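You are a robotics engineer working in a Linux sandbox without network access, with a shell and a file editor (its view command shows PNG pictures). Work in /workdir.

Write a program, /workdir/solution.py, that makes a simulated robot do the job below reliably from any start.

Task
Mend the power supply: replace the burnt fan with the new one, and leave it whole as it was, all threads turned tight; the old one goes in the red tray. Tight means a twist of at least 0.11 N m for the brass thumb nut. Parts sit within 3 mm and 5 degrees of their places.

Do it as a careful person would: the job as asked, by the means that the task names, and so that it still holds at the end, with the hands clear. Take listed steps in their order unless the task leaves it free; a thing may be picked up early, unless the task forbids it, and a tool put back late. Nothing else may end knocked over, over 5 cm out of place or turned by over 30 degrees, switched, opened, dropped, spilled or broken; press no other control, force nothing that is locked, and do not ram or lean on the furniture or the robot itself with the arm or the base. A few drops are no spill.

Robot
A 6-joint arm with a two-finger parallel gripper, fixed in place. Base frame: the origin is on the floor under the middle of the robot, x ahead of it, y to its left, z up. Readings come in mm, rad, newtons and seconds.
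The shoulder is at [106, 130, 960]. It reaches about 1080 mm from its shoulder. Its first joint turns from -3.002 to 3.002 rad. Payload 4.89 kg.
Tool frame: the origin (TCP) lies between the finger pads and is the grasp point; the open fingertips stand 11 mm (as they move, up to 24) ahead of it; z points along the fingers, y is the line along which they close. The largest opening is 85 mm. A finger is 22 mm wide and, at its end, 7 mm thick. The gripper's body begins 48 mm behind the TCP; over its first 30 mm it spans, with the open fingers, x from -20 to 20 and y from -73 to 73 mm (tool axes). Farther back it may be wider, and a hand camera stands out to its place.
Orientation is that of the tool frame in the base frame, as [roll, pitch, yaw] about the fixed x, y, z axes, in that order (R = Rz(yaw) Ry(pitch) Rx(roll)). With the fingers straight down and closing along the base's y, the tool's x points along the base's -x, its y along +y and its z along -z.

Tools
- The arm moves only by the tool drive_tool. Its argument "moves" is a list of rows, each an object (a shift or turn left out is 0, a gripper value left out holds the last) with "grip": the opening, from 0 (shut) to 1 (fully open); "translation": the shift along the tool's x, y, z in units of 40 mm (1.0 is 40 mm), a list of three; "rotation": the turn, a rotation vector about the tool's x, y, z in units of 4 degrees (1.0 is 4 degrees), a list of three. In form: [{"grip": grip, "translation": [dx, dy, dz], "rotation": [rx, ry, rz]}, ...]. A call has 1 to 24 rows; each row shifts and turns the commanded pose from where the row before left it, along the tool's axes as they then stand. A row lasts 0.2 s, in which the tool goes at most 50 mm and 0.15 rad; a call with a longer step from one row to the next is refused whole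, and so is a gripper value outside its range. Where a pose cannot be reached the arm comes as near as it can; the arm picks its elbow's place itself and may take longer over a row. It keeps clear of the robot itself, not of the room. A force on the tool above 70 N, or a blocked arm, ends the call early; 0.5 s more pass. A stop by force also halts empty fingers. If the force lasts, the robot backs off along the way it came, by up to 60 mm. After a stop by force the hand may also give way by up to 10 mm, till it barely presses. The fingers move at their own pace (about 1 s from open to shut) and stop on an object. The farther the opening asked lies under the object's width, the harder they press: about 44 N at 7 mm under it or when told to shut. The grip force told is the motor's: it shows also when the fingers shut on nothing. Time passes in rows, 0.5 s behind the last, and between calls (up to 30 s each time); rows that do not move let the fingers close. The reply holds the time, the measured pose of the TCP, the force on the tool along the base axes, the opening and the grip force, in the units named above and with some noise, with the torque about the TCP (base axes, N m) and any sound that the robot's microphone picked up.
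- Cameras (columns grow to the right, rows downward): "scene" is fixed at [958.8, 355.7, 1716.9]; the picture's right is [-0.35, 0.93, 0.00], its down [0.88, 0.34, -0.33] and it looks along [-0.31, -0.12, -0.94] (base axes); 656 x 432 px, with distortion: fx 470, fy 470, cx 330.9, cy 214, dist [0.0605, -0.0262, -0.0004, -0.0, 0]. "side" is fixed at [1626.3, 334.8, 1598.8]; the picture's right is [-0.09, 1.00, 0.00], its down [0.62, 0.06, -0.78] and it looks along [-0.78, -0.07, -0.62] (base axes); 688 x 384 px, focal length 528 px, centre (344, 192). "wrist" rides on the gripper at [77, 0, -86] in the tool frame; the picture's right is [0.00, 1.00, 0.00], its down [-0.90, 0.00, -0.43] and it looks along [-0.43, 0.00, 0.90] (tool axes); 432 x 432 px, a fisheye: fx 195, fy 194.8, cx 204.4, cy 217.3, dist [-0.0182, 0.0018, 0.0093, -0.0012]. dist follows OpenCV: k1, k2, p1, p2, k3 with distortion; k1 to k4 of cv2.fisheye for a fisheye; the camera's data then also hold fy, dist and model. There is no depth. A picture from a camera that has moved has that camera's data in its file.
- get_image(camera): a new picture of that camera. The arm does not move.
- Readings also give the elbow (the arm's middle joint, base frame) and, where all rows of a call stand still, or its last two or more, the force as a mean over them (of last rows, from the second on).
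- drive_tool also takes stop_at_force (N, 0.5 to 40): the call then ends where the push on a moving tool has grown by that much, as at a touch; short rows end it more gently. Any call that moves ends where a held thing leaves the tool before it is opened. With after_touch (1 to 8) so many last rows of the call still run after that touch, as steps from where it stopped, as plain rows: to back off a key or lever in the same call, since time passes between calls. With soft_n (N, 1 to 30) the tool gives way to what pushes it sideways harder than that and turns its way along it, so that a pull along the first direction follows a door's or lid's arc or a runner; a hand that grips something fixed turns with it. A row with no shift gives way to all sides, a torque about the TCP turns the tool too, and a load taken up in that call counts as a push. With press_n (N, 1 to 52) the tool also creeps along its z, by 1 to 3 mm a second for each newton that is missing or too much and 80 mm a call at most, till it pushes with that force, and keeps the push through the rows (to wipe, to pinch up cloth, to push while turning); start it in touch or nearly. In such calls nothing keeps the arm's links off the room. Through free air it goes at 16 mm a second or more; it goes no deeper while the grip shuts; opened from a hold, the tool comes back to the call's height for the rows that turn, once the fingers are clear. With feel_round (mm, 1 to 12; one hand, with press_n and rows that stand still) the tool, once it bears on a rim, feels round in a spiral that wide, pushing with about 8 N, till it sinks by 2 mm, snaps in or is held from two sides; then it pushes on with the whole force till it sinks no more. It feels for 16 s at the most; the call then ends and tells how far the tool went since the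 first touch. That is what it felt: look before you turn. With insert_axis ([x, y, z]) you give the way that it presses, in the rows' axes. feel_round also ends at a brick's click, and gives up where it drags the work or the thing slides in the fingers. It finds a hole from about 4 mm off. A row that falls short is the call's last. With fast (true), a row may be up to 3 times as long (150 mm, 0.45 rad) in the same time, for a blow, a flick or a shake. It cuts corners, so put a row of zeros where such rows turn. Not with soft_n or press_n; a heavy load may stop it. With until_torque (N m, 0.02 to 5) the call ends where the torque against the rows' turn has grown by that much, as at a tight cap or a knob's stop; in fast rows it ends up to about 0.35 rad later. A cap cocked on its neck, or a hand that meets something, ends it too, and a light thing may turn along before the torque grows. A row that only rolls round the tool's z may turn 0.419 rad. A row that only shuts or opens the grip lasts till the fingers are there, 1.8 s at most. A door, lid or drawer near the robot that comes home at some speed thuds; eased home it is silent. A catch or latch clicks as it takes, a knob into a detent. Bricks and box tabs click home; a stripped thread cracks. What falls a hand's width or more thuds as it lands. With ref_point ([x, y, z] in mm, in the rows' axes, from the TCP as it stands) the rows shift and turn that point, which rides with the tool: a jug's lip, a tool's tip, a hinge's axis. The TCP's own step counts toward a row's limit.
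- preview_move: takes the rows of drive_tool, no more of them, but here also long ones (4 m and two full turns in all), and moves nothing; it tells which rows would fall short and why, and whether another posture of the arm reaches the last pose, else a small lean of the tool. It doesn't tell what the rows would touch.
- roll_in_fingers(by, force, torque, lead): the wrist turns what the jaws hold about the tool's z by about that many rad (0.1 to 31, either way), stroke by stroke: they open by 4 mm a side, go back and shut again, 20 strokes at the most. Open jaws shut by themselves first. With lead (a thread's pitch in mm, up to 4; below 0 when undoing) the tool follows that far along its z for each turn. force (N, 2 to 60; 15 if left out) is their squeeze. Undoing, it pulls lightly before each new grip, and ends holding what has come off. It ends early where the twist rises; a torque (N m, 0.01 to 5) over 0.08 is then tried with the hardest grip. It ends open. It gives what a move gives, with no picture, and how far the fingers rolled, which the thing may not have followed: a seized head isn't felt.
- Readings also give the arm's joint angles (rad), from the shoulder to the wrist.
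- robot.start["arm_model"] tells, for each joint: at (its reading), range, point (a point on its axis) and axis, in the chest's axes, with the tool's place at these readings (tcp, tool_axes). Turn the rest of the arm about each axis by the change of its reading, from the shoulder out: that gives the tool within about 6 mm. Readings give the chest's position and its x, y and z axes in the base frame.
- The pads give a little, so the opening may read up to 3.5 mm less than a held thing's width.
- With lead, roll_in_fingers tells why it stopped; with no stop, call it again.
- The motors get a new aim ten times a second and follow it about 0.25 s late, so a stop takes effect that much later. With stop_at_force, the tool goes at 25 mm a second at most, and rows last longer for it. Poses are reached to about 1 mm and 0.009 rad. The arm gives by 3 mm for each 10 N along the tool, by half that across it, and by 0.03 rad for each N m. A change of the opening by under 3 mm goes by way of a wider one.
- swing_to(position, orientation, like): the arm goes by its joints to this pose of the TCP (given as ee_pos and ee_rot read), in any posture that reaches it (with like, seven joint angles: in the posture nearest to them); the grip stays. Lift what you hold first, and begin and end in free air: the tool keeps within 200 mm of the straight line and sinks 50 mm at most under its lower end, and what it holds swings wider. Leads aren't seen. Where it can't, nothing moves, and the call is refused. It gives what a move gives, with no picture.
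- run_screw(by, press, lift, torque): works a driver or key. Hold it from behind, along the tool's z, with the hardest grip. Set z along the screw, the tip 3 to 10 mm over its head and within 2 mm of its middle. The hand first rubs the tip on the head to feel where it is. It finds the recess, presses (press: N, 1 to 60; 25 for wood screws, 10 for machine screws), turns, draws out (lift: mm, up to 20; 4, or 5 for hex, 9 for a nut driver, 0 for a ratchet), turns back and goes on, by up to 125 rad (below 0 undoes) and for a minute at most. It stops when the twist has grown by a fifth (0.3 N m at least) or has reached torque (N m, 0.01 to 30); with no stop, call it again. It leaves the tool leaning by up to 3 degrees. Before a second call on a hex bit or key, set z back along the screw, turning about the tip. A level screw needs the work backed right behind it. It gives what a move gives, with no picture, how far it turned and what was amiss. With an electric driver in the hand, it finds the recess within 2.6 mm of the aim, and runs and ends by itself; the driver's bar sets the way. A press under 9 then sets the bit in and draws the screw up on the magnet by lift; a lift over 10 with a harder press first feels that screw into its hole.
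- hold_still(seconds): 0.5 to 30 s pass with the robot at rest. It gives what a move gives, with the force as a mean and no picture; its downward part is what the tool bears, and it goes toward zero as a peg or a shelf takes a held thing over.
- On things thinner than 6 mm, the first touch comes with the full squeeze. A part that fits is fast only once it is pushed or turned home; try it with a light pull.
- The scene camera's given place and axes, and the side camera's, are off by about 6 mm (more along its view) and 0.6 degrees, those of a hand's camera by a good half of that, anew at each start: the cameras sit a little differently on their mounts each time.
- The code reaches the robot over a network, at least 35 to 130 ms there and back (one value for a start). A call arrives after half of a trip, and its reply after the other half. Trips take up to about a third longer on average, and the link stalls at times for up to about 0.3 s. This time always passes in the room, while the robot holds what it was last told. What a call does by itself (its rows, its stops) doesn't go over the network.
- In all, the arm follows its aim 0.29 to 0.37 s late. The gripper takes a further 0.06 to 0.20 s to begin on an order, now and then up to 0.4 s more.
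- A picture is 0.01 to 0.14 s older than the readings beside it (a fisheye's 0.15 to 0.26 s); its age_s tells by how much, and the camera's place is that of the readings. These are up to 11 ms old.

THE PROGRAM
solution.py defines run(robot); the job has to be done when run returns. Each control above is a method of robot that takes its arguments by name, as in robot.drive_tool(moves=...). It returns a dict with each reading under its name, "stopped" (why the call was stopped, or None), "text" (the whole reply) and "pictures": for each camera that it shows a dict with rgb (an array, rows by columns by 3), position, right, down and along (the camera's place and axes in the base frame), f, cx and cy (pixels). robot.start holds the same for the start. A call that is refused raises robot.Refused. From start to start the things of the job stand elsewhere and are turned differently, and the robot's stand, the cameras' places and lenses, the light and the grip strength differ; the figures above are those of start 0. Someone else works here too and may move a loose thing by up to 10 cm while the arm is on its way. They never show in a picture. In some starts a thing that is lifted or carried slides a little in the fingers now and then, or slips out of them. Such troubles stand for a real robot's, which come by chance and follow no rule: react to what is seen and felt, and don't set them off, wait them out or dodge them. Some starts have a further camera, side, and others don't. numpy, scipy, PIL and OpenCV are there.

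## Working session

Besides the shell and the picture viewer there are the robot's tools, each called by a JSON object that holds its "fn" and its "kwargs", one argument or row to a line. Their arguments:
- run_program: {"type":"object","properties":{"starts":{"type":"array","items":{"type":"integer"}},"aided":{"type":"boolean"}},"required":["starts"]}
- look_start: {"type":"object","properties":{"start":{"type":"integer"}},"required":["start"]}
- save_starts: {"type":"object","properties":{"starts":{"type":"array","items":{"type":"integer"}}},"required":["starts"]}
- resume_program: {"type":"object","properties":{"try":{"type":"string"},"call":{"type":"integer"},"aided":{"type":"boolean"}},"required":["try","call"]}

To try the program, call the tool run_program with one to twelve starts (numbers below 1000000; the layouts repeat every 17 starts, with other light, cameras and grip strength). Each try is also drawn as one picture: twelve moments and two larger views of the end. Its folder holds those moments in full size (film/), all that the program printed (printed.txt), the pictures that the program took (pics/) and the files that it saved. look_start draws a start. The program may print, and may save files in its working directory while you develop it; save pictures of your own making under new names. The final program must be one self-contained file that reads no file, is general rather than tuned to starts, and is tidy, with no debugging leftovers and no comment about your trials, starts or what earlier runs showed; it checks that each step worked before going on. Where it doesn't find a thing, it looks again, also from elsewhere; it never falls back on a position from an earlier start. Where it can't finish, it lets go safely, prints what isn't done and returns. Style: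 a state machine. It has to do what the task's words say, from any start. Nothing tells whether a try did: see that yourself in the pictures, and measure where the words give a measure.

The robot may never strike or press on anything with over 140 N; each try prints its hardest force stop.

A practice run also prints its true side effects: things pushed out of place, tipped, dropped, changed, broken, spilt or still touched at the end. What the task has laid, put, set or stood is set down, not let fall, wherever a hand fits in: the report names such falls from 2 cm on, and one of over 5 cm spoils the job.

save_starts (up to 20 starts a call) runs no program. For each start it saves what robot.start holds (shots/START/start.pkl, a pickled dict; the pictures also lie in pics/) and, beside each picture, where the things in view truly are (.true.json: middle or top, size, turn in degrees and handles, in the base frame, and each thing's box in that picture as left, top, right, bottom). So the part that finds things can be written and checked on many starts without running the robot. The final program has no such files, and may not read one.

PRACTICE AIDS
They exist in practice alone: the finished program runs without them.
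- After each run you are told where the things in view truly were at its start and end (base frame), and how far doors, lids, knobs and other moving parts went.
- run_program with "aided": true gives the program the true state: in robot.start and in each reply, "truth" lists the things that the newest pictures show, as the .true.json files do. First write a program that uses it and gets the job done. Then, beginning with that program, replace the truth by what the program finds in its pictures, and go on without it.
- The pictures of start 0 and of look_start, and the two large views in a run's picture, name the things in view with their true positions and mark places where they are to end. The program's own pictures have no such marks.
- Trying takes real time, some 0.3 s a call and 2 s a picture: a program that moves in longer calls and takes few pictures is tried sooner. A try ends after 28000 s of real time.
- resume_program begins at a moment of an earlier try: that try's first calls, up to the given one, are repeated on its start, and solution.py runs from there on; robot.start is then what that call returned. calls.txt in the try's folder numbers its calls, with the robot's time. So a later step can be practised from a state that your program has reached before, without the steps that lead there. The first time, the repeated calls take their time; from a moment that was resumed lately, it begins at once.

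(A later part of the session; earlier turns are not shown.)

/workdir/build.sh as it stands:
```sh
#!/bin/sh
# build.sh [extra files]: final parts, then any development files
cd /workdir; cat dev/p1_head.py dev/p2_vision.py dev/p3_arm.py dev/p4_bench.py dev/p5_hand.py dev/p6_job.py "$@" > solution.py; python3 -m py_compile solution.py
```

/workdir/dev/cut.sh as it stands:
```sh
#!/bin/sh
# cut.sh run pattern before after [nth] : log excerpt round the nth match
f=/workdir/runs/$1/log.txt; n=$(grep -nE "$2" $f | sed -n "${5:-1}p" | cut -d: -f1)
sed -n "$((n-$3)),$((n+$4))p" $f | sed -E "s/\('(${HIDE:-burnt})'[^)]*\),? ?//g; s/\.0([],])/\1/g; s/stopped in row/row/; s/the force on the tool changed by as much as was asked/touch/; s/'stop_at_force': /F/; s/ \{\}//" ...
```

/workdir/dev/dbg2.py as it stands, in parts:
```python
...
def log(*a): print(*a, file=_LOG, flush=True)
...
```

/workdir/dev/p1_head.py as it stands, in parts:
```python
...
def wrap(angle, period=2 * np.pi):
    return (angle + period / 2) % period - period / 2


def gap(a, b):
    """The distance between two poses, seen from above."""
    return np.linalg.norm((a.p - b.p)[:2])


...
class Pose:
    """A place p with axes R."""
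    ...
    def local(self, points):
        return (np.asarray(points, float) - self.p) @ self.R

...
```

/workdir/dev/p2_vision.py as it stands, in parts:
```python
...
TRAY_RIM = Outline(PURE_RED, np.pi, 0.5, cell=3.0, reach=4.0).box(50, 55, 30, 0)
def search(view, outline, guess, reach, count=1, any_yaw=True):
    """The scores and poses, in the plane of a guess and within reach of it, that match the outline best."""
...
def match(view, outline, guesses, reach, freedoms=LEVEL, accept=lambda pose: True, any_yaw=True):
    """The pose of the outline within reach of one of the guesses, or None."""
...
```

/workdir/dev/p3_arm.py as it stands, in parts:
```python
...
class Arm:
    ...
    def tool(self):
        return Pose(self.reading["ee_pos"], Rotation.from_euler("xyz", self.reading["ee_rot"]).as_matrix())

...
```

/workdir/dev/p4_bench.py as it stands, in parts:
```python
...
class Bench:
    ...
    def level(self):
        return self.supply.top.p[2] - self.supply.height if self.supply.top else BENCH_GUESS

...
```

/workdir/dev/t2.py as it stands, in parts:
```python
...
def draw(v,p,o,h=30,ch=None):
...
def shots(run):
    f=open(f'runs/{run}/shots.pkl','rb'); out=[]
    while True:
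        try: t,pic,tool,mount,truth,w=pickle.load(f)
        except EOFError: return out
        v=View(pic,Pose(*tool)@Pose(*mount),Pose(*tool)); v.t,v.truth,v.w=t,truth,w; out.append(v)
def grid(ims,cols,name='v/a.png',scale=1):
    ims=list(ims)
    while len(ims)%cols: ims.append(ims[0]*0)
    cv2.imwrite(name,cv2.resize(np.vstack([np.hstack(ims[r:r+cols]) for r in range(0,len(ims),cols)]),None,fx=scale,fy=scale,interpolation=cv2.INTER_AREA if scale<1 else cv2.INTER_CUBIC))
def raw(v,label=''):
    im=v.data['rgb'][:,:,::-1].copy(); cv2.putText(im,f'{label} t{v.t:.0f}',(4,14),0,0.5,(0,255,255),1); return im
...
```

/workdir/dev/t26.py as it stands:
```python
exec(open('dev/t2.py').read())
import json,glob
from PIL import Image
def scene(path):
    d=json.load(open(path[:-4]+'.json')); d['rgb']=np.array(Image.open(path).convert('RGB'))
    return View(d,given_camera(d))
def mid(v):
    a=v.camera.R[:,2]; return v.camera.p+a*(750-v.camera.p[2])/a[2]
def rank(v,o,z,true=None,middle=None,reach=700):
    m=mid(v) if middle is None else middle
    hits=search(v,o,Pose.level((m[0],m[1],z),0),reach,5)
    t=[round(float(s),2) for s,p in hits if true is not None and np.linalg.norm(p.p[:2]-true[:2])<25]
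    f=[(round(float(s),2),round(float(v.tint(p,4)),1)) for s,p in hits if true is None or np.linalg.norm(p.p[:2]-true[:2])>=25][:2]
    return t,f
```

```bash
cd /workdir && sh dev/cut.sh 029_start49 "SETBACK" 30 24; echo ------; sh dev/cut.sh 029_start44 "SETBACK" 22 14
```

```text
    match GUARD_FACE 30 [(0.86, [530, 602, 806]), (-1, [499, 575, 806])] OK tint 1.61
STATE choose fan guard 522.0
STATE discard burnt fan 522.0
  . 524.4 drive 7 [771.3, 525.6, 878.6] [-3.136, 0, -2.504] F [-0.1, -0.2, 0] Tz -0.03 w 59.7 0.1 j7 -0.15  
  . 525.3 drive 1 [772.1, 526, 878.7] [-3.136, 0, -2.506] F [0.4, 0.2, -0.3] Tz 0.02 w 59.7 0.1 j7 -0.148  
  # shot 20 []
    fit TRAY_RIM [0, 1, 5] [721.41 487.15 772.13] -41.0 tilt 0.0 share 1.0 tool [ 63.85  -0.58 106.57]
    match TRAY_RIM 30 [(0.94, [720, 486, 772]), (-1, [666, 479, 772])] OK tint 0.43
  . 527.4 drive 6 [690.1, 583.3, 879.2] [3.138, 0.004, 3.024] F [0.1, 0.4, -0.2] Tz 0.01 w 59.7 0.2 j7 0.707  
  . 528.3 drive 1 [690.3, 583.2, 879.3] [3.138, 0.002, 3.026] F [0.7, 0.2, 0.1] Tz -0.01 w 59.7 0.0 j7 0.703  
  # shot 21 []
    fit OLD_FAN_FACE [0, 1, 5] [614.51 591.96 818.13] -6.8 tilt 0.0 share 0.77 tool [76.42 -0.26 61.01]
    match OLD_FAN_FACE 40 [(0.69, [614, 592, 818]), (0.23, [600, 621, 818])] OK tint 0.88
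  . 530.1 drive 1 [690.3, 583.2, 879.3] [3.138, 0.002, 3.028] F [0.4, 0, 0] Tz -0.03 w 62.1 0.0 j7 0.703  
  . 531.6 drive 4 [612.1, 592.8, 879.3] [-3.14, -0.002, 3.026] F [-0.6, -0.2, 0.1] Tz 0.01 w 62.1 0.0 j7 0.77  
  . 534.5 drive 11 {F8.0} [616, 592.1, 826.4] [-3.14, -0.006, 3.018] F [-1, -0.8, 0.2] Tz 0.01 w 62.1 0.1 j7 0.775  
  . 535.5 drive 1 [614.6, 592.4, 823] [3.138, 0.002, 3.018] F [0.1, -0.3, -0.5] Tz 0.03 w 62.1 0.1 j7 0.777  
  . 537.6 drive 1 [614.6, 592.4, 823.4] [-3.14, 0.007, 3.025] F [-0.3, 0.5, 0.6] Tz -0.01 w 50.2 53.5 j7 0.771  
  . 540.5 drive 11 {F8.0} [614.3, 592.2, 879.3] [-3.14, 0.007, 3.025] F [0.5, 0.7, -0.7] Tz 0.01 w 50.2 53.1 j7 0.771  
  . 541.5 drive 1 [614.3, 592.2, 879] [-3.14, 0.007, 3.025] F [-0.6, -0.2, -0.8] Tz 0.03 w 50.2 53.2 j7 0.771  
  # shot 22 []
    fit OLD_FAN_FACE [0, 1, 2, 4, 5] [614.4  592.55 874.29] 173.4 tilt 0.1 share 0.61 tool [-0.03  0.36  4.71]
    match OLD_FAN_FACE 12 [(0.58, [616, 592, 872]), (0.58, [615, 592, 873])] OK tint 0.85
  . 544.0 drive 8 [721.1, 487.3, 878.4] [3.14, 0.004, -2.288] F [-0.5, -0.4, -0.8] Tz 0.01 w 50.2 53.2 j7 -0.382  
  . 545.0 drive 1 [721, 487.3, 878.4] [3.14, 0.003, -2.29] F [0.1, -0.7, -0.4] Tz 0.01 w 50.2 53.4 j7 -0.38  
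  # shot 23 []
    fit OLD_FAN_FACE [0, 1, 2, 4, 5] [720.71 487.61 873.52] -131.3 tilt 0.7 share 0.58 tool [-0.03  0.41  4.88]
    match OLD_FAN_FACE 12 [(0.56, [722, 489, 870]), (0.56, [721, 489, 871])] OK tint 0.90
    fit TRAY_RIM [0, 1, 5] [715.39 479.02 772.13] -124.5 tilt 0.0 share 0.23 tool [ 10.25  -1.4  106.23]
    match TRAY_RIM 110 [(0.72, [714, 478, 772]), (0.35, [775, 548, 772])] NONE tint 0.37
SETBACK discard burnt fan 545.0 Setback('the red tray has been moved') ['discard']
STATE recover burnt fan 545.0
  . 546.2 drive 1 [721, 487.3, 878.4] [3.14, 0.003, -2.29] F [0.6, -0.1, -0.8] Tz -0.04 w 50.2 53.1 j7 -0.38  
  # shot 24 []
    fit OLD_FAN_FACE [0, 1, 2, 4, 5] [720.77 487.7  873.55] -131.3 tilt 0.4 share 0.54 tool [-0.14  0.43  4.85]
    match OLD_FAN_FACE 12 [(0.55, [722, 489, 870]), (0.55, [722, 489, 871])] OK tint 0.90
STATE choose burnt fan 546.2
STATE discard burnt fan 546.2
  . 547.9 drive 4 [784.4, 532.5, 878.7] [3.141, 0, -2.505] F [0.1, 0.4, 0.1] Tz 0.03 w 50.2 53.5 j7 -0.154  
  . 548.8 drive 1 [784.4, 532.5, 878.4] [3.141, 0, -2.503] F [-0.6, -0.1, 0] Tz 0.0 w 50.2 53.3 j7 -0.155  
  # shot 25 []
    fit TRAY_RIM [0, 1, 5] [721.31 487.85 772.13] -41.1 tilt 0.0 share 1.0 tool [ 77.27   1.7  106.27]
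    match TRAY_RIM 30 [(0.94, [721, 487, 772]), (-1, [679, 484, 772])] OK tint 0.44
  . 550.5 drive 4 [720.4, 489.1, 878.7] [3.14, 0, -2.293] F [0.5, 0.5, -0.8] Tz 0.02 w 50.2 53.5 j7 -0.375  
  . 551.4 drive 1 [720.5, 489.2, 878.4] [3.14, -0.001, -2.293] F [-0.1, 0.3, -1] Tz -0.03 w 50.2 53.2 j7 -0.374  
  # shot 26 []
    fit OLD_FAN_FACE [0, 1, 2, 4, 5] [720.42 489.73 873.19] -131.6 tilt 0.8 share 0.53 tool [-0.35  0.4   5.21]
    match OLD_FAN_FACE 12 [(0.54, [721, 491, 870]), (0.54, [720, 491, 871])] OK tint 0.88
    fit TRAY_RIM [0, 1, 5] [713.67 484.57 772.13] -130.9 tilt 0.0 share 0.5 tool [  7.88   1.9  106.28]
    match TRAY_RIM 110 [(0.72, [713, 479, 772]), (0.36, [775, 549, 772])] OK tint 0.37
  . 556.0 drive 18 {F8.0} [715.5, 484.5, 791.2] [3.138, -0.002, -2.287] F [0.3, 0, -0.7] Tz 0.0 w 50.2 53.5 j7 -0.386  
  . 559.5 drive 24 {F3.0} [715.4, 484.4, 779.8] [3.14, -0.002, -2.285] F [-0.1, 0, -0.2] Tz -0.02 w 50.2 53.4 j7 -0.386 row 14: touch 
  . 560.9 drive 1 [714.6, 483.9, 780] [-3.136, -0.004, -2.285] F [0.7, -0.3, 0] Tz 0.04 w 59.8 0.1 j7 -0.382  
  . 565.6 drive 20 {F8.0} [715.1, 484.8, 877.9] [-3.136, -0.004, -2.285] F [0.8, 0.8, 0.1] Tz -0.02 w 59.8 0.0 j7 -0.382  
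  . 567.2 drive 4 [776.2, 530.2, 878.2] [-3.141, 0.002, -2.503] F [-0.5, 0.1, 0.4] Tz 0.02 w 59.8 0.0 j7 -0.154  
------
  . 586.9 drive 1 [787, 417.6, 878.6] [3.14, -0.002, -2.618] F [0.1, 0.5, -0.1] Tz 0.01 w 59.3 0.1 j7 -0.162  
  # shot 24 []
    fit TRAY_RIM [0, 1, 5] [786.68 418.75 771.91] -47.3 tilt 0.0 share 1.0 tool [ -0.51   0.98 106.69]
    match TRAY_RIM 30 [(0.93, [787, 419, 772]), (-1, [744, 420, 772])] OK tint 0.88
    fit OLD_FAN_FACE [0, 1, 5] [786.65 417.48 773.91] 42.8 tilt 0.0 share 0.52 tool [  0.15  -0.09 104.69]
    match OLD_FAN_FACE 25 [(0.76, [787, 417, 774]), (-1, [785, 383, 774])] OK tint 0.88
STATE choose burnt fan 586.9
STATE fit new fan 586.9
  . 590.1 drive 11 [764.6, 486.2, 879.2] [-3.138, 0, 2.273] F [0.9, 0.2, 0.2] Tz -0.02 w 59.3 0.1 j7 1.316  
  . 591.0 drive 1 [764.8, 486, 879.1] [-3.138, 0, 2.274] F [0.2, 0.1, -0.1] Tz 0.03 w 59.3 0.0 j7 1.314  
  # shot 25 []
    fit VENT_FACE [0, 1, 5] [715.8  542.39 797.91] -49.4 tilt 0.0 share 0.85 tool [74.7  -0.62 81.19]
    match VENT_FACE 40 [(0.93, [716, 542, 798]), (0.28, [740, 545, 798])] OK tint 1.05
  . 594.9 drive 15 [545.3, 691.9, 878.1] [-3.138, 0, -2.182] F [0.2, 0.1, 0.6] Tz -0.07 w 59.3 0.0 j7 -0.159  
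  . 595.9 drive 1 [545.3, 691.9, 878.2] [-3.138, 0, -2.184] F [0.4, 0.4, 0.1] Tz 0.0 w 59.3 0.0 j7 -0.157  
  # shot 26 []
    fit NEW_FAN_FACE [0, 1, 5] [535.78 685.73 769.91] -26.6 tilt 0.0 share 0.94 tool [ 10.53   4.63 108.27]
    match NEW_FAN_FACE 30 [(0.93, [536, 686, 770]), (0.29, [555, 713, 770])] OK tint 3.15
  . 597.9 drive 1 [545.3, 691.9, 878.2] [-3.138, 0, -2.184] F [-0.5, -0.2, 0.3] Tz -0.01 w 62.0 0.0 j7 -0.157  
  . 599.1 drive 2 [536.7, 685.8, 878.2] [-3.14, 0, -2.035] F [-0.5, 0.7, -0.4] Tz 0.06 w 62.0 0.0 j7 -0.304  
  . 603.8 drive 20 {F8.0} [537.1, 685.8, 781.7] [-3.133, 0.002, -2.035] F [-0.2, -0.7, 7.4] Tz -0.02 w 62.3 0.8 j7 -0.302  
  . 604.8 drive 1 [537, 686.1, 781.3] [-3.131, 0.009, -2.039] F [-0.7, -2.8, 15.8] Tz -0.14 w 63.4 4.4 j7 -0.298  
SETBACK fit new fan 604.8 Setback('the hand bears on something') ['fit', 'take', 'grasp', 'settle']
STATE recover new fan 604.8
  . 606.4 drive 1 [537.2, 686.4, 780.3] [-3.131, 0.009, -2.041] F [1.4, -0.6, 13.9] Tz -0.03 w 65.1 3.8 j7 -0.297  
  . 611.1 drive 20 {F8.0} [538.2, 684.2, 869.4] [3.133, 0.002, -2.04] F [-0.2, -0.5, 0.4] Tz -0.02 w 63.9 0.1 j7 -0.305  
STATE choose new fan 611.1
STATE fit new fan 611.1
  . 612.3 drive 2 {F8.0} [538.3, 684.2, 878] [3.133, 0.002, -2.04] F [0.3, 0, -0.1] Tz 0.0 w 63.9 0.0 j7 -0.305  
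  . 616.2 drive 16 [765.5, 486.7, 876.4] [-3.138, -0.001, 2.286] F [-0.3, -0.7, -0.4] Tz 0.02 w 63.9 0.1 j7 1.302  
  . 617.2 drive 1 [765.4, 486.7, 876.5] [-3.14, -0.001, 2.286] F [0.6, -0.2, 0.2] Tz 0.01 w 63.9 0.1 j7 1.3  
  # shot 27 []
    fit VENT_FACE [0, 1, 5] [716.08 542.56 797.91] -49.5 tilt 0.0 share 0.83 tool [74.44 -0.48 78.67]
    match VENT_FACE 40 [(0.9, [716, 542, 798]), (0.29, [693, 548, 798])] OK tint 1.04
  . 620.9 drive 14 [535.8, 685, 951] [3.141, 0, -2.177] F [0.1, -0.4, 1.2] Tz 0.0 w 63.9 0.1 j7 -0.164  
  . 621.8 drive 1 [535.9, 684.9, 951.1] [3.14, 0, -2.178] F [0, 1, 1.3] Tz 0.03 w 63.9 0.1 j7 -0.162  
  # shot 28 []
```

View /workdir/runs/029_start49/film.png

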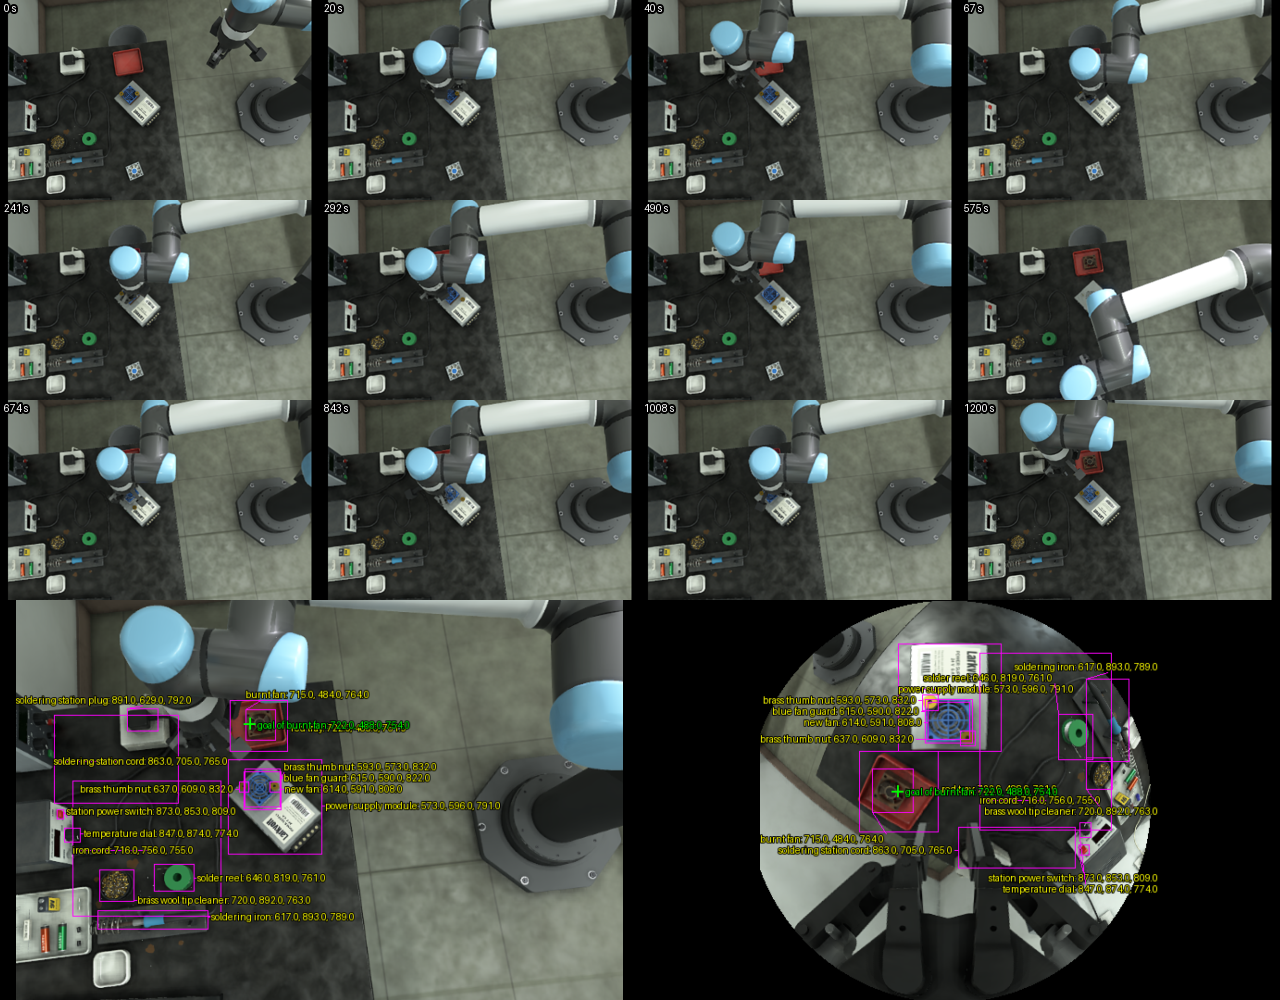

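```bash
cd /workdir && sh dev/cut.sh 029_start44 "SETBACK" -13 22 2>/dev/null; cat > /tmp/a.py <<'E'
exec(open('dev/t26.py').read())
S=shots('029_start44')
ims=[raw(S[i],str(i)) for i in (26,28,29)]
T=shots('029_start49')
ims+=[raw(T[i],str(i)) for i in (23,25,26)]
grid(ims,3)
E
python3 /tmp/a.py
```

```text
(no output)
```

View /workdir/v/a.png

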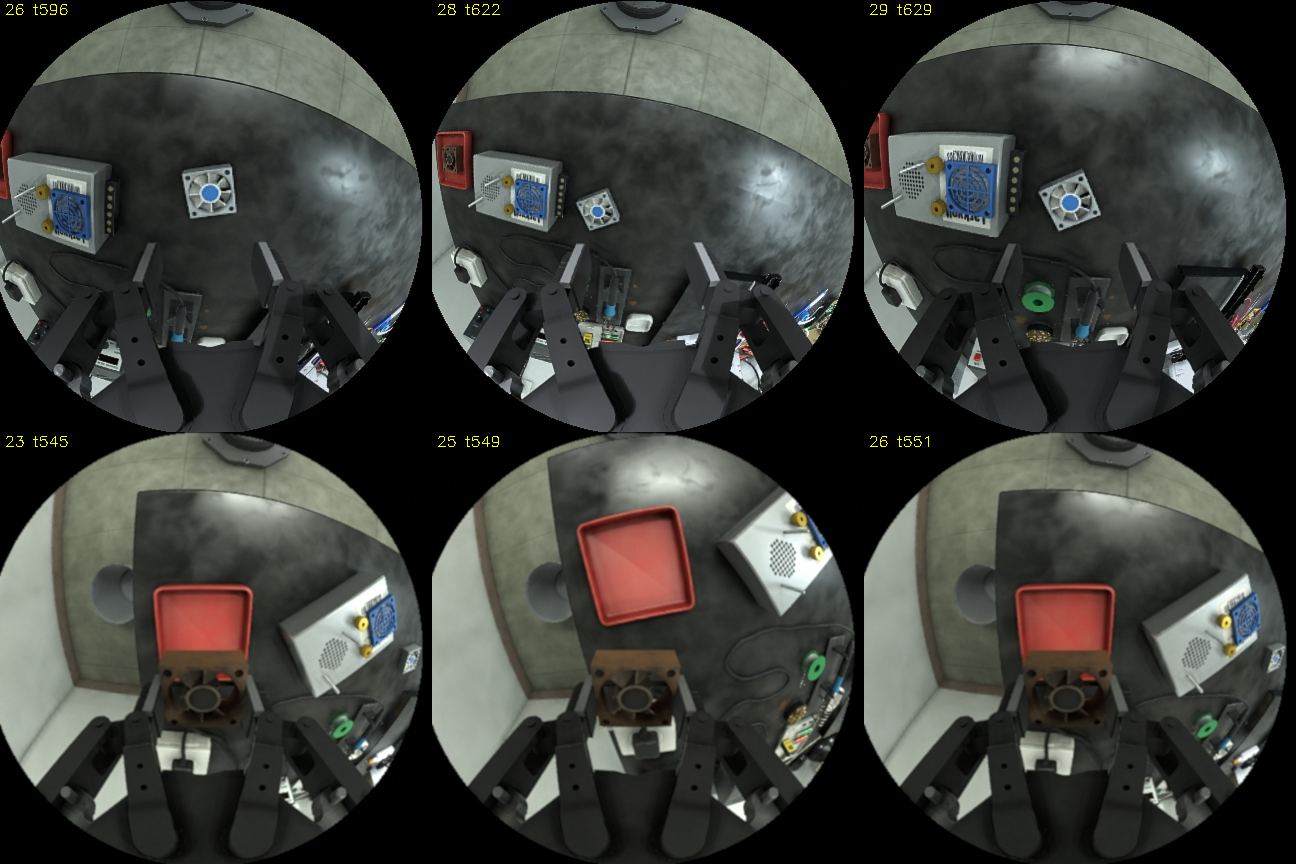

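```bash
cd /workdir && n=$(grep -n SETBACK runs/029_start44/log.txt | head -1 | cut -d: -f1); sed -n "$((n+14)),$((n+50))p" runs/029_start44/log.txt | cut -c1-200; grep -n "new fan\|NEW_FAN" runs/029_start44/log.txt | head -8 | cut -c1-200; grep -nE "^ *(17[0-9]|18[0-9]|16[0-9])" runs/029_start44/calls.txt | cut -c1-150 | head -40
```

```text
  # shot 28 []
    search NEW_FAN_SHAPE 200 [(0.9, [609.0, 685.0, 770.0]), (0.51, [690.0, 635.0, 770.0]), (0.47, [681.0, 570.0, 770.0]), (0.43, [498.0, 882.0, 770.0])]
    search NEW_FAN_EDGE 200 [(0.81, [590.0, 665.0, 800.0]), (0.7, [690.0, 631.0, 800.0]), (0.66, [641.0, 774.0, 800.0]), (0.64, [629.0, 581.0, 800.0])]
    search NEW_FAN_BACK_SHAPE 200 [(0.53, [609.0, 685.0, 770.0]), (0.4, [649.0, 591.0, 770.0]), (0.4, [442.0, 574.0, 770.0]), (0.35, [713.0, 633.0, 770.0])]
    search NEW_FAN_SHAPE 200 [(0.56, [374.0, 751.0, 818.0]), (0.49, [643.0, 578.0, 818.0]), (0.49, [588.0, 673.0, 818.0]), (0.44, [392.0, 791.0, 818.0])]
    search NEW_FAN_EDGE 200 [(0.84, [607.0, 587.0, 848.0]), (0.67, [654.0, 627.0, 848.0]), (0.65, [692.0, 574.0, 848.0]), (0.62, [376.0, 746.0, 848.0])]
    search NEW_FAN_BACK_SHAPE 200 [(0.48, [386.0, 779.0, 818.0]), (0.48, [656.0, 617.0, 818.0]), (0.38, [588.0, 673.0, 818.0]), (0.36, [626.0, 589.0, 818.0])]
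    search NEW_FAN_SHAPE 200 [(0.86, [597.0, 679.0, 794.0]), (0.54, [644.0, 589.0, 794.0]), (0.51, [361.0, 766.0, 794.0]), (0.47, [673.0, 635.0, 794.0])]
    search NEW_FAN_EDGE 200 [(0.78, [625.0, 578.0, 824.0]), (0.73, [669.0, 630.0, 824.0]), (0.66, [372.0, 770.0, 824.0]), (0.6, [698.0, 728.0, 824.0])]
    search NEW_FAN_BACK_SHAPE 200 [(0.72, [597.0, 679.0, 794.0]), (0.45, [674.0, 618.0, 794.0]), (0.41, [627.0, 600.0, 794.0]), (0.39, [655.0, 789.0, 794.0])]
    search NEW_FAN_SHAPE 200 [(0.57, [378.0, 747.0, 826.0]), (0.48, [637.0, 579.0, 826.0]), (0.44, [395.0, 785.0, 826.0]), (0.42, [683.0, 592.0, 826.0])]
    search NEW_FAN_EDGE 200 [(0.84, [604.0, 589.0, 856.0]), (0.78, [653.0, 844.0, 856.0]), (0.69, [647.0, 626.0, 856.0]), (0.66, [684.0, 576.0, 856.0])]
    search NEW_FAN_BACK_SHAPE 200 [(0.5, [392.0, 774.0, 826.0]), (0.45, [649.0, 618.0, 826.0]), (0.38, [571.0, 662.0, 826.0]), (0.37, [607.0, 596.0, 826.0])]
  . 624.7 drive 3 {} [607.3, 685.5, 948.9] [3.14, 0.0, -2.243] F [-0.7, 0.6, -0.2] Tz 0.03 w 63.9 0.2 j7 -0.155  
  . 628.4 drive 15 {'stop_at_force': 8.0} [609.7, 685.5, 876.3] [3.142, 0.0, -2.252] F [0.6, -0.5, 0.0] Tz -0.03 w 63.9 0.0 j7 -0.148  
  . 629.4 drive 1 {} [609.8, 685.5, 876.5] [3.142, 0.0, -2.252] F [0.5, 0.1, -0.2] Tz -0.01 w 63.9 0.0 j7 -0.148  
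  # shot 29 []
    fit NEW_FAN_FACE [0, 1, 5] [609.08 685.67 769.91] -15.3 tilt 0.0 share 0.87 tool [  0.32   0.71 106.59]
    match NEW_FAN_FACE 30 [(0.91, [609.0, 686.0, 770.0]), (-1.0, [573.0, 662.0, 770.0])] OK tint 3.20
    fit NEW_FAN_FACE [0, 1, 5] [609.08 685.65 769.91] -15.3 tilt 0.0 share 0.86 tool [  0.34   0.69 106.59]
    fit NEW_FAN_FACE [0, 1, 2, 3, 4, 5] [608.73 685.18 771.45] -15.3 tilt 0.2 share 0.88 tool [  0.92   0.68 105.05]
    match NEW_FAN_FACE 30 [(0.91, [609.0, 686.0, 770.0]), (0.8, [609.0, 685.0, 770.0])] OK tint 3.20
    fit NEW_FAN_FACE [0, 1, 2, 3, 4, 5] [608.73 685.17 771.47] -15.3 tilt 0.3 share 0.86 tool [  0.93   0.66 105.03]
    match NEW_FAN_EDGE 30 [(0.75, [612.0, 672.0, 800.0]), (0.35, [583.0, 680.0, 800.0])] NONE tint 1.04
    fit NEW_FAN_EDGE [0, 1, 2, 3, 4, 5] [592.53 664.12 804.36] -105.3 tilt 22.4 share 0.42 tool [27.48 -0.02 72.14]
    match NEW_FAN_EDGE 30 [(0.87, [598.0, 666.0, 792.0]), (0.87, [600.0, 666.0, 790.0])] OK tint 1.00
    fit NEW_FAN_EDGE [0, 1, 2, 3, 4, 5] [592.17 664.47 806.  ] -108.0 tilt 20.9 share 0.47 tool [27.44  0.48 70.5 ]
    match NEW_FAN_BACK 30 [(0.82, [609.0, 685.0, 770.0]), (-1.0, [573.0, 662.0, 770.0])] NONE tint 3.19
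    match NEW_FAN_BACK 30 [(0.82, [609.0, 685.0, 770.0]), (0.79, [608.0, 684.0, 776.0])] NONE tint 3.19
  . 640.6 drive 1 {} [609.8, 685.5, 876.5] [3.142, 0.0, -2.252] F [-0.1, 0.2, -0.2] Tz 0.01 w 62.3 0.0 j7 -0.148  
  . 643.1 drive 9 {} [609.4, 685.0, 878.7] [3.142, 0.0, 2.877] F [0.4, 0.8, -0.3] Tz -0.01 w 62.3 0.0 j7 1.007  
  . 647.9 drive 20 {'stop_at_force': 8.0} [610.4, 684.3, 778.8] [3.142, 0.0, 2.878] F [-0.3, -0.6, -0.8] Tz -0.02 w 62.3 0.0 j7 1.004  
  . 648.9 drive 1 {} [609.0, 685.9, 775.7] [-3.14, 0.0, 2.869] F [-0.1, 0.1, 0.6] Tz -0.01 w 62.3 0.1 j7 1.016  
  . 651.1 drive 1 {} [608.9, 685.9, 775.8] [-3.14, 0.0, 2.869] F [0.8, -0.3, 0.2] Tz -0.04 w 50.1 48.8 j7 1.016  
  . 656.0 drive 21 {'stop_at_force': 8.0} [608.9, 686.1, 878.3] [-3.14, 0.0, 2.869] F [-0.6, -0.6, -0.6] Tz 0.03 w 50.1 49.0 j7 1.016  
  . 657.0 drive 1 {} [608.9, 686.1, 878.3] [-3.14, 0.0, 2.869] F [0.4, -0.5, 0.3] Tz -0.02 w 50.1 49.2 j7 1.016  
  # shot 30 []
3:    search NEW_FAN_SHAPE 700 [(0.84, [547.0, 692.0, 770.0]), (0.61, [711.0, 588.0, 770.0]), (0.54, [687.0, 616.0, 770.0]), (0.51, [283.0, 626.0, 770.0])]
4:    search NEW_FAN_EDGE 700 [(0.75, [567.0, 706.0, 800.0]), (0.74, [657.0, 588.0, 800.0]), (0.69, [573.0, 784.0, 800.0]), (0.66, [539.0, 718.0, 800.0])]
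5:    search NEW_FAN_BACK_SHAPE 700 [(0.72, [547.0, 692.0, 770.0]), (0.49, [693.0, 590.0, 770.0]), (0.41, [975.0, 600.0, 770.0]), (0.38, [793.0, 388.0, 770.0])]
6:    search NEW_FAN_SHAPE 700 [(0.64, [559.0, 726.0, 818.0]), (0.57, [689.0, 652.0, 818.0]), (0.48, [313.0, 664.0, 818.0]), (0.47, [661.0, 608.0, 818.0])]
7:    search NEW_FAN_EDGE 700 [(0.79, [661.0, 630.0, 848.0]), (0.73, [583.0, 810.0, 848.0]), (0.69, [-217.0, 248.0, 848.0]), (0.68, [97.0, -136.0, 848.0])]
8:    search NEW_FAN_BACK_SHAPE 700 [(0.7, [559.0, 726.0, 818.0]), (0.44, [667.0, 614.0, 818.0]), (0.44, [713.0, 646.0, 818.0]), (0.43, [601.0, 786.0, 818.0])]
234:STATE fit new fan 586.9
243:    fit NEW_FAN_FACE [0, 1, 5] [535.78 685.73 769.91] -26.6 tilt 0.0 share 0.94 tool [ 10.53   4.63 108.27]
160:160 596.0 s get_image
161:161 597.9 s drive_tool
162:162 599.1 s drive_tool
163:163 603.8 s drive_tool
164:164 604.8 s drive_tool
165:165 606.4 s drive_tool
166:166 611.1 s drive_tool
167:167 612.3 s drive_tool
168:168 616.2 s drive_tool
169:169 617.2 s drive_tool
170:170 617.3 s get_image
171:171 620.9 s drive_tool
172:172 621.8 s drive_tool
173:173 621.9 s get_image
174:174 624.7 s drive_tool
175:175 628.4 s drive_tool
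176:176 629.4 s drive_tool
177:177 629.5 s get_image
178:178 640.6 s drive_tool
179:179 643.1 s drive_tool
180:180 647.9 s drive_tool
181:181 648.9 s drive_tool
182:182 651.1 s drive_tool
183:183 656.0 s drive_tool
184:184 657.0 s drive_tool
185:185 657.0 s get_image
186:186 659.5 s drive_tool
187:187 660.4 s drive_tool
188:188 660.5 s get_image
189:189 662.1 s drive_tool
```

```bash
cd /workdir && cp solution.py dev/sol029_debug.py && cat > solution.py <<'E'
import numpy as np
def run(robot):
    print(robot.start['time'], robot.start['ee_pos'], robot.start['ft_force'], robot.start['width'])
    for cam in ('wrist', 'scene'):
        r = robot.get_image(camera=cam)
        print([t for t in r['truth'] if 'new fan' in t['name']])
E
```

```text
(no output)
```

{"fn": "resume_program", "kwargs": {
  "try": "029_start44",
  "call": 163,
  "aided": true
}}

```text
start 44: the program ran to its end; ended at 604 s after 2 calls; force stops 0; side effects: psu fan is still touched; picture: runs/030_start44/film.png
truly, at the start (base frame, mm): power supply module middle [689.0, 575.0, 791.0], turned -49.0 degrees; new fan middle [536.0, 686.0, 760.0], turned -27.0 degrees; blue fan guard middle [717.0, 544.0, 822.0], turned -49.0 degrees; brass thumb nut middle [688.0, 546.0, 832.0], turned -49.0 degrees; brass thumb nut middle [745.0, 542.0, 832.0], turned -49.0 degrees; burnt fan middle [717.0, 544.0, 808.0], turned -49.0 degrees; red tray top [788.0, 420.0, 754.0], turned -48.0 degrees
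truly, at the end (base frame, mm): power supply module middle [689.0, 575.0, 791.0], turned -50.0 degrees; new fan middle [607.0, 682.0, 760.0], turned -28.0 degrees; blue fan guard middle [662.0, 604.0, 802.0], turned -50.0 degrees; brass thumb nut middle [671.0, 562.0, 804.0], turned 130.0 degrees; brass thumb nut middle [704.0, 592.0, 804.0], turned 131.0 degrees; burnt fan middle [787.0, 418.0, 764.0], turned 43.0 degrees; red tray top [788.0, 420.0, 754.0], turned -48.0 degrees; soldering iron middle [723.0, 857.0, 789.0], turned 45.0 degrees; solder reel middle [752.0, 783.0, 761.0], turned 45.0 degrees; iron stand middle [731.0, 865.0, 779.0], turned -45.0 degrees; iron cord middle [822.0, 720.0, 755.0]; brass wool tip cleaner middle [826.0, 857.0, 763.0], turned -45.0 degrees; cleaning dish middle [730.0, 967.0, 760.0], turned -45.0 degrees; top grey drawer unit drawer middle [737.0, 652.0, 503.0], slid to 0.0 (shut 0.0, open 455.0); red tray middle [788.0, 420.0, 761.0], turned -48.0 degrees; player top cover middle [606.0, 1073.0, 765.0], turned -50.0 degrees
truly, parts that move: station power switch turns from -12 (shut) to 12 (open) degrees: -12 at the start, -12 to -12 on the way, -12 at the end; top grey drawer unit drawer slides from 0 (shut) to 455 (open) mm: 0 at the start, 0 to 0 on the way, 0 at the end
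603.8 [537.3, 686.0, 781.8] [-0.1, -0.5, 6.2] 62.4
[{'name': 'new fan', 'centre': [607.0, 682.0, 760.0], 'size': [50.0, 50.0, 20.0], 'yaw': -28.0, 'tilt': 0, 'foot_top_z': [750.0, 770.0]}]
[{'name': 'new fan', 'centre': [607.0, 682.0, 760.0], 'size': [50.0, 50.0, 20.0], 'yaw': -28.0, 'tilt': 0, 'foot_top_z': [750.0, 770.0]}]
```

```bash
cd /workdir && ls runs | tail -3 && ls runs/030_start44 runs/030_start44/pics runs/030_start44/film; head -c 300 solution.py
```

```text
029_start50
029_start51
030_start44
runs/030_start44:
calls.txt
film
film.png
pics
printed.txt
solution.py

runs/030_start44/film:
00_0s.png
01_23s.png
02_37s.png
03_54s.png
04_66s.png
05_145s.png
06_255s.png
07_284s.png
08_378s.png
09_516s.png
10_575s.png
11_604s.png

runs/030_start44/pics:
187_wrist.json
187_wrist.png
188_scene.json
188_scene.png
import numpy as np
def run(robot):
    print(robot.start['time'], robot.start['ee_pos'], robot.start['ft_force'], robot.start['width'])
    for cam in ('wrist', 'scene'):
        r = robot.get_image(camera=cam)
        print([t for t in r['truth'] if 'new fan' in t['name']])
```

View /workdir/runs/030_start44/film.png

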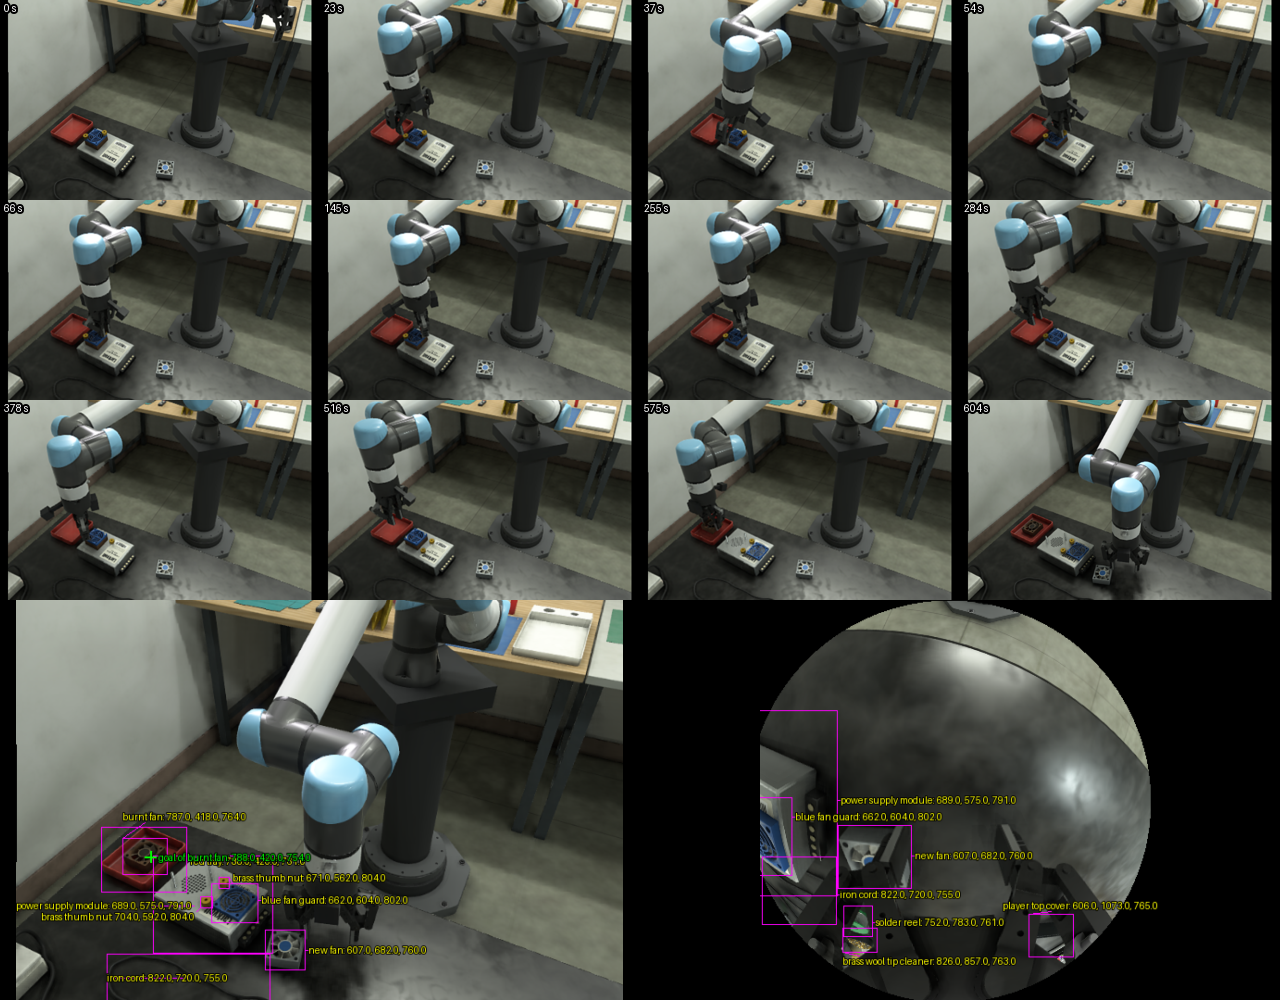

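```bash
cd /workdir && ./build.sh && cat dev/sub.py && cat > /tmp/a.py <<'E'
exec(open('dev/t26.py').read())
import re
for s in range(40,52):
    run=f'029_start{s}'; L=open(f'runs/{run}/log.txt').read().split('\n'); S=shots(run)
    shot=None; tray=None
    for l in L:
        m=re.search(r'# shot (\d+)',l)
        if m: shot=int(m[1])
        m=re.search(r'fit TRAY_RIM \[0, 1, 5\] \[\s*([\d.]+)\s+([\d.]+)\s+([\d.]+)\s*\] ([-\d.]+)',l)
        if m: last=Pose.level([float(m[i]) for i in (1,2,3)],np.radians(float(m[4])))
        if 'match TRAY_RIM 30' in l: tray=last
        if 'match TRAY_RIM 110' in l:
            out=[]
            for ay in (True,False):
                for d in ((0,0,0),(60,40,0),(-50,-70,0)):
                    g=Pose(tray.p+d,tray.R)
                    sc=search(S[shot],TRAY_RIM,g,110,1,ay)[0][0]
                    p=match(S[shot],TRAY_RIM,[g],110,any_yaw=ay)
                    out.append(f'{sc:.2f}:'+(f'{gap(p,tray):.1f}/{np.degrees(wrap(p.yaw-tray.yaw,np.pi)):.0f}' if p else 'none'))
            print(s,shot,out)
E
python3 /tmp/a.py
```

```text
def sub(path, old, new):
    s=open(path).read()
    assert s.count(old)==1, (path, old, s.count(old))
    open(path,'w').write(s.replace(old,new))
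P1,P2,P3,P4,P5,P6=[f'/workdir/dev/{n}.py' for n in ('p1_head','p2_vision','p3_arm','p4_bench','p5_hand','p6_job')]Traceback (most recent call last):
  File "/tmp/a.py", line 11, in <module>
    if 'match TRAY_RIM 30' in l: tray=last
                                      ^^^^
NameError: name 'last' is not defined. Did you mean: 'list'?
```

```bash
cd /workdir && grep -m3 "TRAY_RIM" runs/029_start40/log.txt | cut -c1-200; sed -i 's/fit TRAY_RIM \\\[0, 1, 5\\\] \\\[/fit TRAY_RIM \\[0, 1, 5\\] \\[/' /tmp/a.py; sed -i "s/if 'match TRAY_RIM 30' in l: tray=last/if 'match TRAY_RIM 30' in l and 'OK' in l: tray=last/" /tmp/a.py; python3 /tmp/a.py
```

```text
    search TRAY_RIM 700 [(0.91, [932.0, -271.0, 772.0]), (0.38, [1280.0, 467.0, 772.0]), (0.34, [1196.0, 41.0, 772.0]), (0.24, [1385.0, 125.0, 772.0])]
    fit TRAY_RIM [0, 1, 5] [ 938.12 -278.15  772.18] -86.7 tilt 0.0 share 0.99 tool [ -1.76  -7.1  106.31]
    match TRAY_RIM 30 [(0.93, [938.0, -277.0, 772.0]), (-1.0, [900.0, -243.0, 772.0])] OK tint 0.36Traceback (most recent call last):
  File "/tmp/a.py", line 11, in <module>
    if 'match TRAY_RIM 30' in l and 'OK' in l: tray=last
                                                    ^^^^
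NameError: name 'last' is not defined. Did you mean: 'list'?
```

```bash
cd /workdir && sed -i 's/\\s\*(\[\\d.\]+)\\s+(\[\\d.\]+)\\s+/\\s*([-\\d.]+)\\s+([-\\d.]+)\\s+/' /tmp/a.py && grep -n "fit TRAY" /tmp/a.py && python3 /tmp/a.py
```

```text
9:        m=re.search(r'fit TRAY_RIM \[0, 1, 5\] \[\s*([-\d.]+)\s+([-\d.]+)\s+([\d.]+)\s*\] ([-\d.]+)',l)
40 23 ['0.82:7.8/90', '0.82:7.8/90', '0.81:8.0/90', '0.78:1.2/-0', '0.78:11.4/-0', '0.77:1.2/-0']
41 23 ['0.79:0.6/0', '0.79:0.6/0', '0.79:0.6/0', '0.79:0.6/0', '0.79:0.6/0', '0.79:0.6/0']
42 23 ['0.79:0.6/-0', '0.79:0.5/-0', '0.79:0.5/-0', '0.79:0.6/-0', '0.79:0.5/-0', '0.79:0.5/-0']
43 23 ['0.74:5.4/90', '0.76:1.4/-0', '0.76:1.4/-0', '0.74:1.4/-0', '0.76:1.4/-0', '0.76:1.4/-0']
44 23 ['0.74:0.6/-0', '0.74:0.6/0', '0.74:0.6/0', '0.74:0.6/-0', '0.74:0.6/0', '0.74:0.6/0']
45 23 ['0.73:5.4/90', '0.72:6.0/-90', '0.73:1.3/0', '0.72:1.3/0', '0.70:1.3/0', '0.73:1.3/0']
46 23 ['0.71:1.0/0', '0.69:6.9/90', '0.69:8.4/-0', '0.71:1.0/0', '0.69:8.4/-0', '0.69:8.4/-0']
47 23 ['0.75:1.2/0', '0.76:1.2/0', '0.74:1.2/0', '0.75:1.2/0', '0.76:1.2/0', '0.74:1.2/0']
48 23 ['0.77:0.6/-0', '0.75:0.6/-0', '0.76:0.6/-0', '0.77:0.6/-0', '0.75:0.6/-0', '0.76:0.6/-0']
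49 23 ['0.72:none', '0.71:none', '0.72:8.4/90', '0.70:1.3/-0', '0.69:8.7/-0', '0.71:1.2/-0']
49 26 ['0.72:8.3/-90', '0.73:none', '0.71:8.3/-90', '0.68:1.9/0', '0.69:1.9/0', '0.71:1.9/0']
50 23 ['0.81:15.6/-0', '0.82:17.4/1', '0.81:12.0/0', '0.81:15.6/-0', '0.82:17.4/1', '0.81:12.0/0']
51 23 ['0.73:0.7/0', '0.73:0.7/0', '0.72:0.7/0', '0.73:0.7/0', '0.73:0.7/0', '0.72:0.7/0']
```

```bash
cd /workdir && cat > dev/t28.py <<'E'
exec(open('dev/t26.py').read())
import re,sys
def cases(runs):
  for run in runs:
    L=open(f'runs/{run}/log.txt').read().split('\n'); S=shots(run); shot=tray=None; held=False
    for l in L:
        m=re.search(r'# shot (\d+)',l)
        if m: shot=int(m[1])
        m=re.search(r'fit TRAY_RIM \[0, 1, 5\] \[\s*([-\d.]+)\s+([-\d.]+)\s+([\d.]+)\s*\] ([-\d.]+)',l)
        if m: last=Pose.level([float(m[i]) for i in (1,2,3)],np.radians(float(m[4])))
        if 'match TRAY_RIM 30' in l and 'OK' in l: tray=last
        if 'match TRAY_RIM 110' in l: yield run,S[shot],tray
if __name__=='__main__':
  import os
  ims=[]
  for run,v,tray in cases(sorted(os.path.basename(p) for p in glob.glob('runs/029_*')+glob.glob('runs/018_*'))):
    s0=search(v,TRAY_RIM,tray,3,1,False)[0][0]
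    o=[max(search(v,TRAY_RIM,Pose(tray.p+(r*np.cos(a),r*np.sin(a),0),tray.R),3,1,False)[0][0] for a in np.arange(24)*np.pi/12+tray.yaw) for r in (10,15,20,30,50,80)]
    print(run,round(float(s0),2),np.round(o,2), v.tool.local(tray.p))
    if run[-2:] in('50','40','46'): ims+= [raw(v,run), cv2.resize(draw(v,tray,TRAY_RIM,80,1),(432,432))]
  grid(ims[::2]+ims[1::2],3)
E
python3 dev/t28.py
```

```text
018_start17 0.72 [0.69 0.65 0.56 0.57 0.38 0.2 ] [  5.17   1.88 106.51]
018_start18 0.77 [0.67 0.62 0.56 0.49 0.42 0.37] [  0.57  -0.16 107.36]
018_start21 0.78 [0.71 0.61 0.51 0.54 0.51 0.31] [ -0.64   0.33 107.4 ]
018_start22 0.75 [0.68 0.65 0.57 0.54 0.5  0.34] [ -1.16   0.33 106.94]
018_start23 0.72 [0.71 0.64 0.58 0.58 0.38 0.21] [  8.8    4.16 104.63]
018_start24 0.77 [0.71 0.61 0.56 0.57 0.52 0.32] [  0.8   -0.15 106.16]
018_start26 0.72 [0.67 0.63 0.56 0.48 0.44 0.28] [  0.95  -0.8  105.13]
018_start27 0.75 [0.75 0.61 0.52 0.54 0.53 0.29] [ -0.14   0.11 105.6 ]
018_start28 0.73 [0.69 0.65 0.6  0.47 0.47 0.38] [ -1.11   0.46 105.89]
018_start32 0.76 [0.74 0.61 0.52 0.54 0.51 0.27] [ -0.04  -0.64 107.14]
018_start33 0.8 [0.79 0.64 0.62 0.6  0.35 0.14] [ 15.29   5.45 105.51]
018_start36 0.74 [0.68 0.61 0.57 0.53 0.52 0.37] [  0.62  -1.24 106.25]
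029_start40 0.75 [0.79 0.67 0.55 0.6  0.39 0.17] [  9.02   2.47 106.22]
swell [-0.49] clear [0.77]
029_start41 0.79 [0.75 0.61 0.56 0.57 0.53 0.26] [ -2.13   0.13 107.43]
029_start42 0.79 [0.69 0.65 0.56 0.52 0.48 0.37] [  0.17  -0.75 105.93]
029_start43 0.74 [0.71 0.67 0.58 0.53 0.49 0.35] [  1.24  -0.48 105.55]
029_start44 0.74 [0.67 0.63 0.57 0.46 0.46 0.28] [ -0.38   0.64 105.89]
029_start45 0.72 [0.7  0.67 0.61 0.48 0.46 0.39] [  0.24   1.22 106.51]
029_start46 0.71 [0.69 0.63 0.57 0.45 0.38 0.31] [  0.56   0.99 107.03]
swell [-0.72] clear [0.8]
029_start47 0.75 [0.7  0.65 0.6  0.47 0.44 0.36] [  1.36   1.67 104.83]
029_start48 0.77 [0.66 0.64 0.58 0.49 0.46 0.34] [ -0.14   0.47 105.31]
029_start49 0.7 [0.7  0.65 0.61 0.52 0.39 0.35] [  0.16  -0.58 106.27]
029_start49 0.68 [0.69 0.62 0.59 0.52 0.39 0.37] [  0.37  -1.67 106.27]
029_start50 0.72 [0.79 0.81 0.81 0.55 0.32 0.22] [ 19.17   8.17 104.18]
swell [-1.14] clear [0.47]
029_start51 0.73 [0.69 0.65 0.57 0.53 0.38 0.28] [  3.03   1.8  106.82]
```

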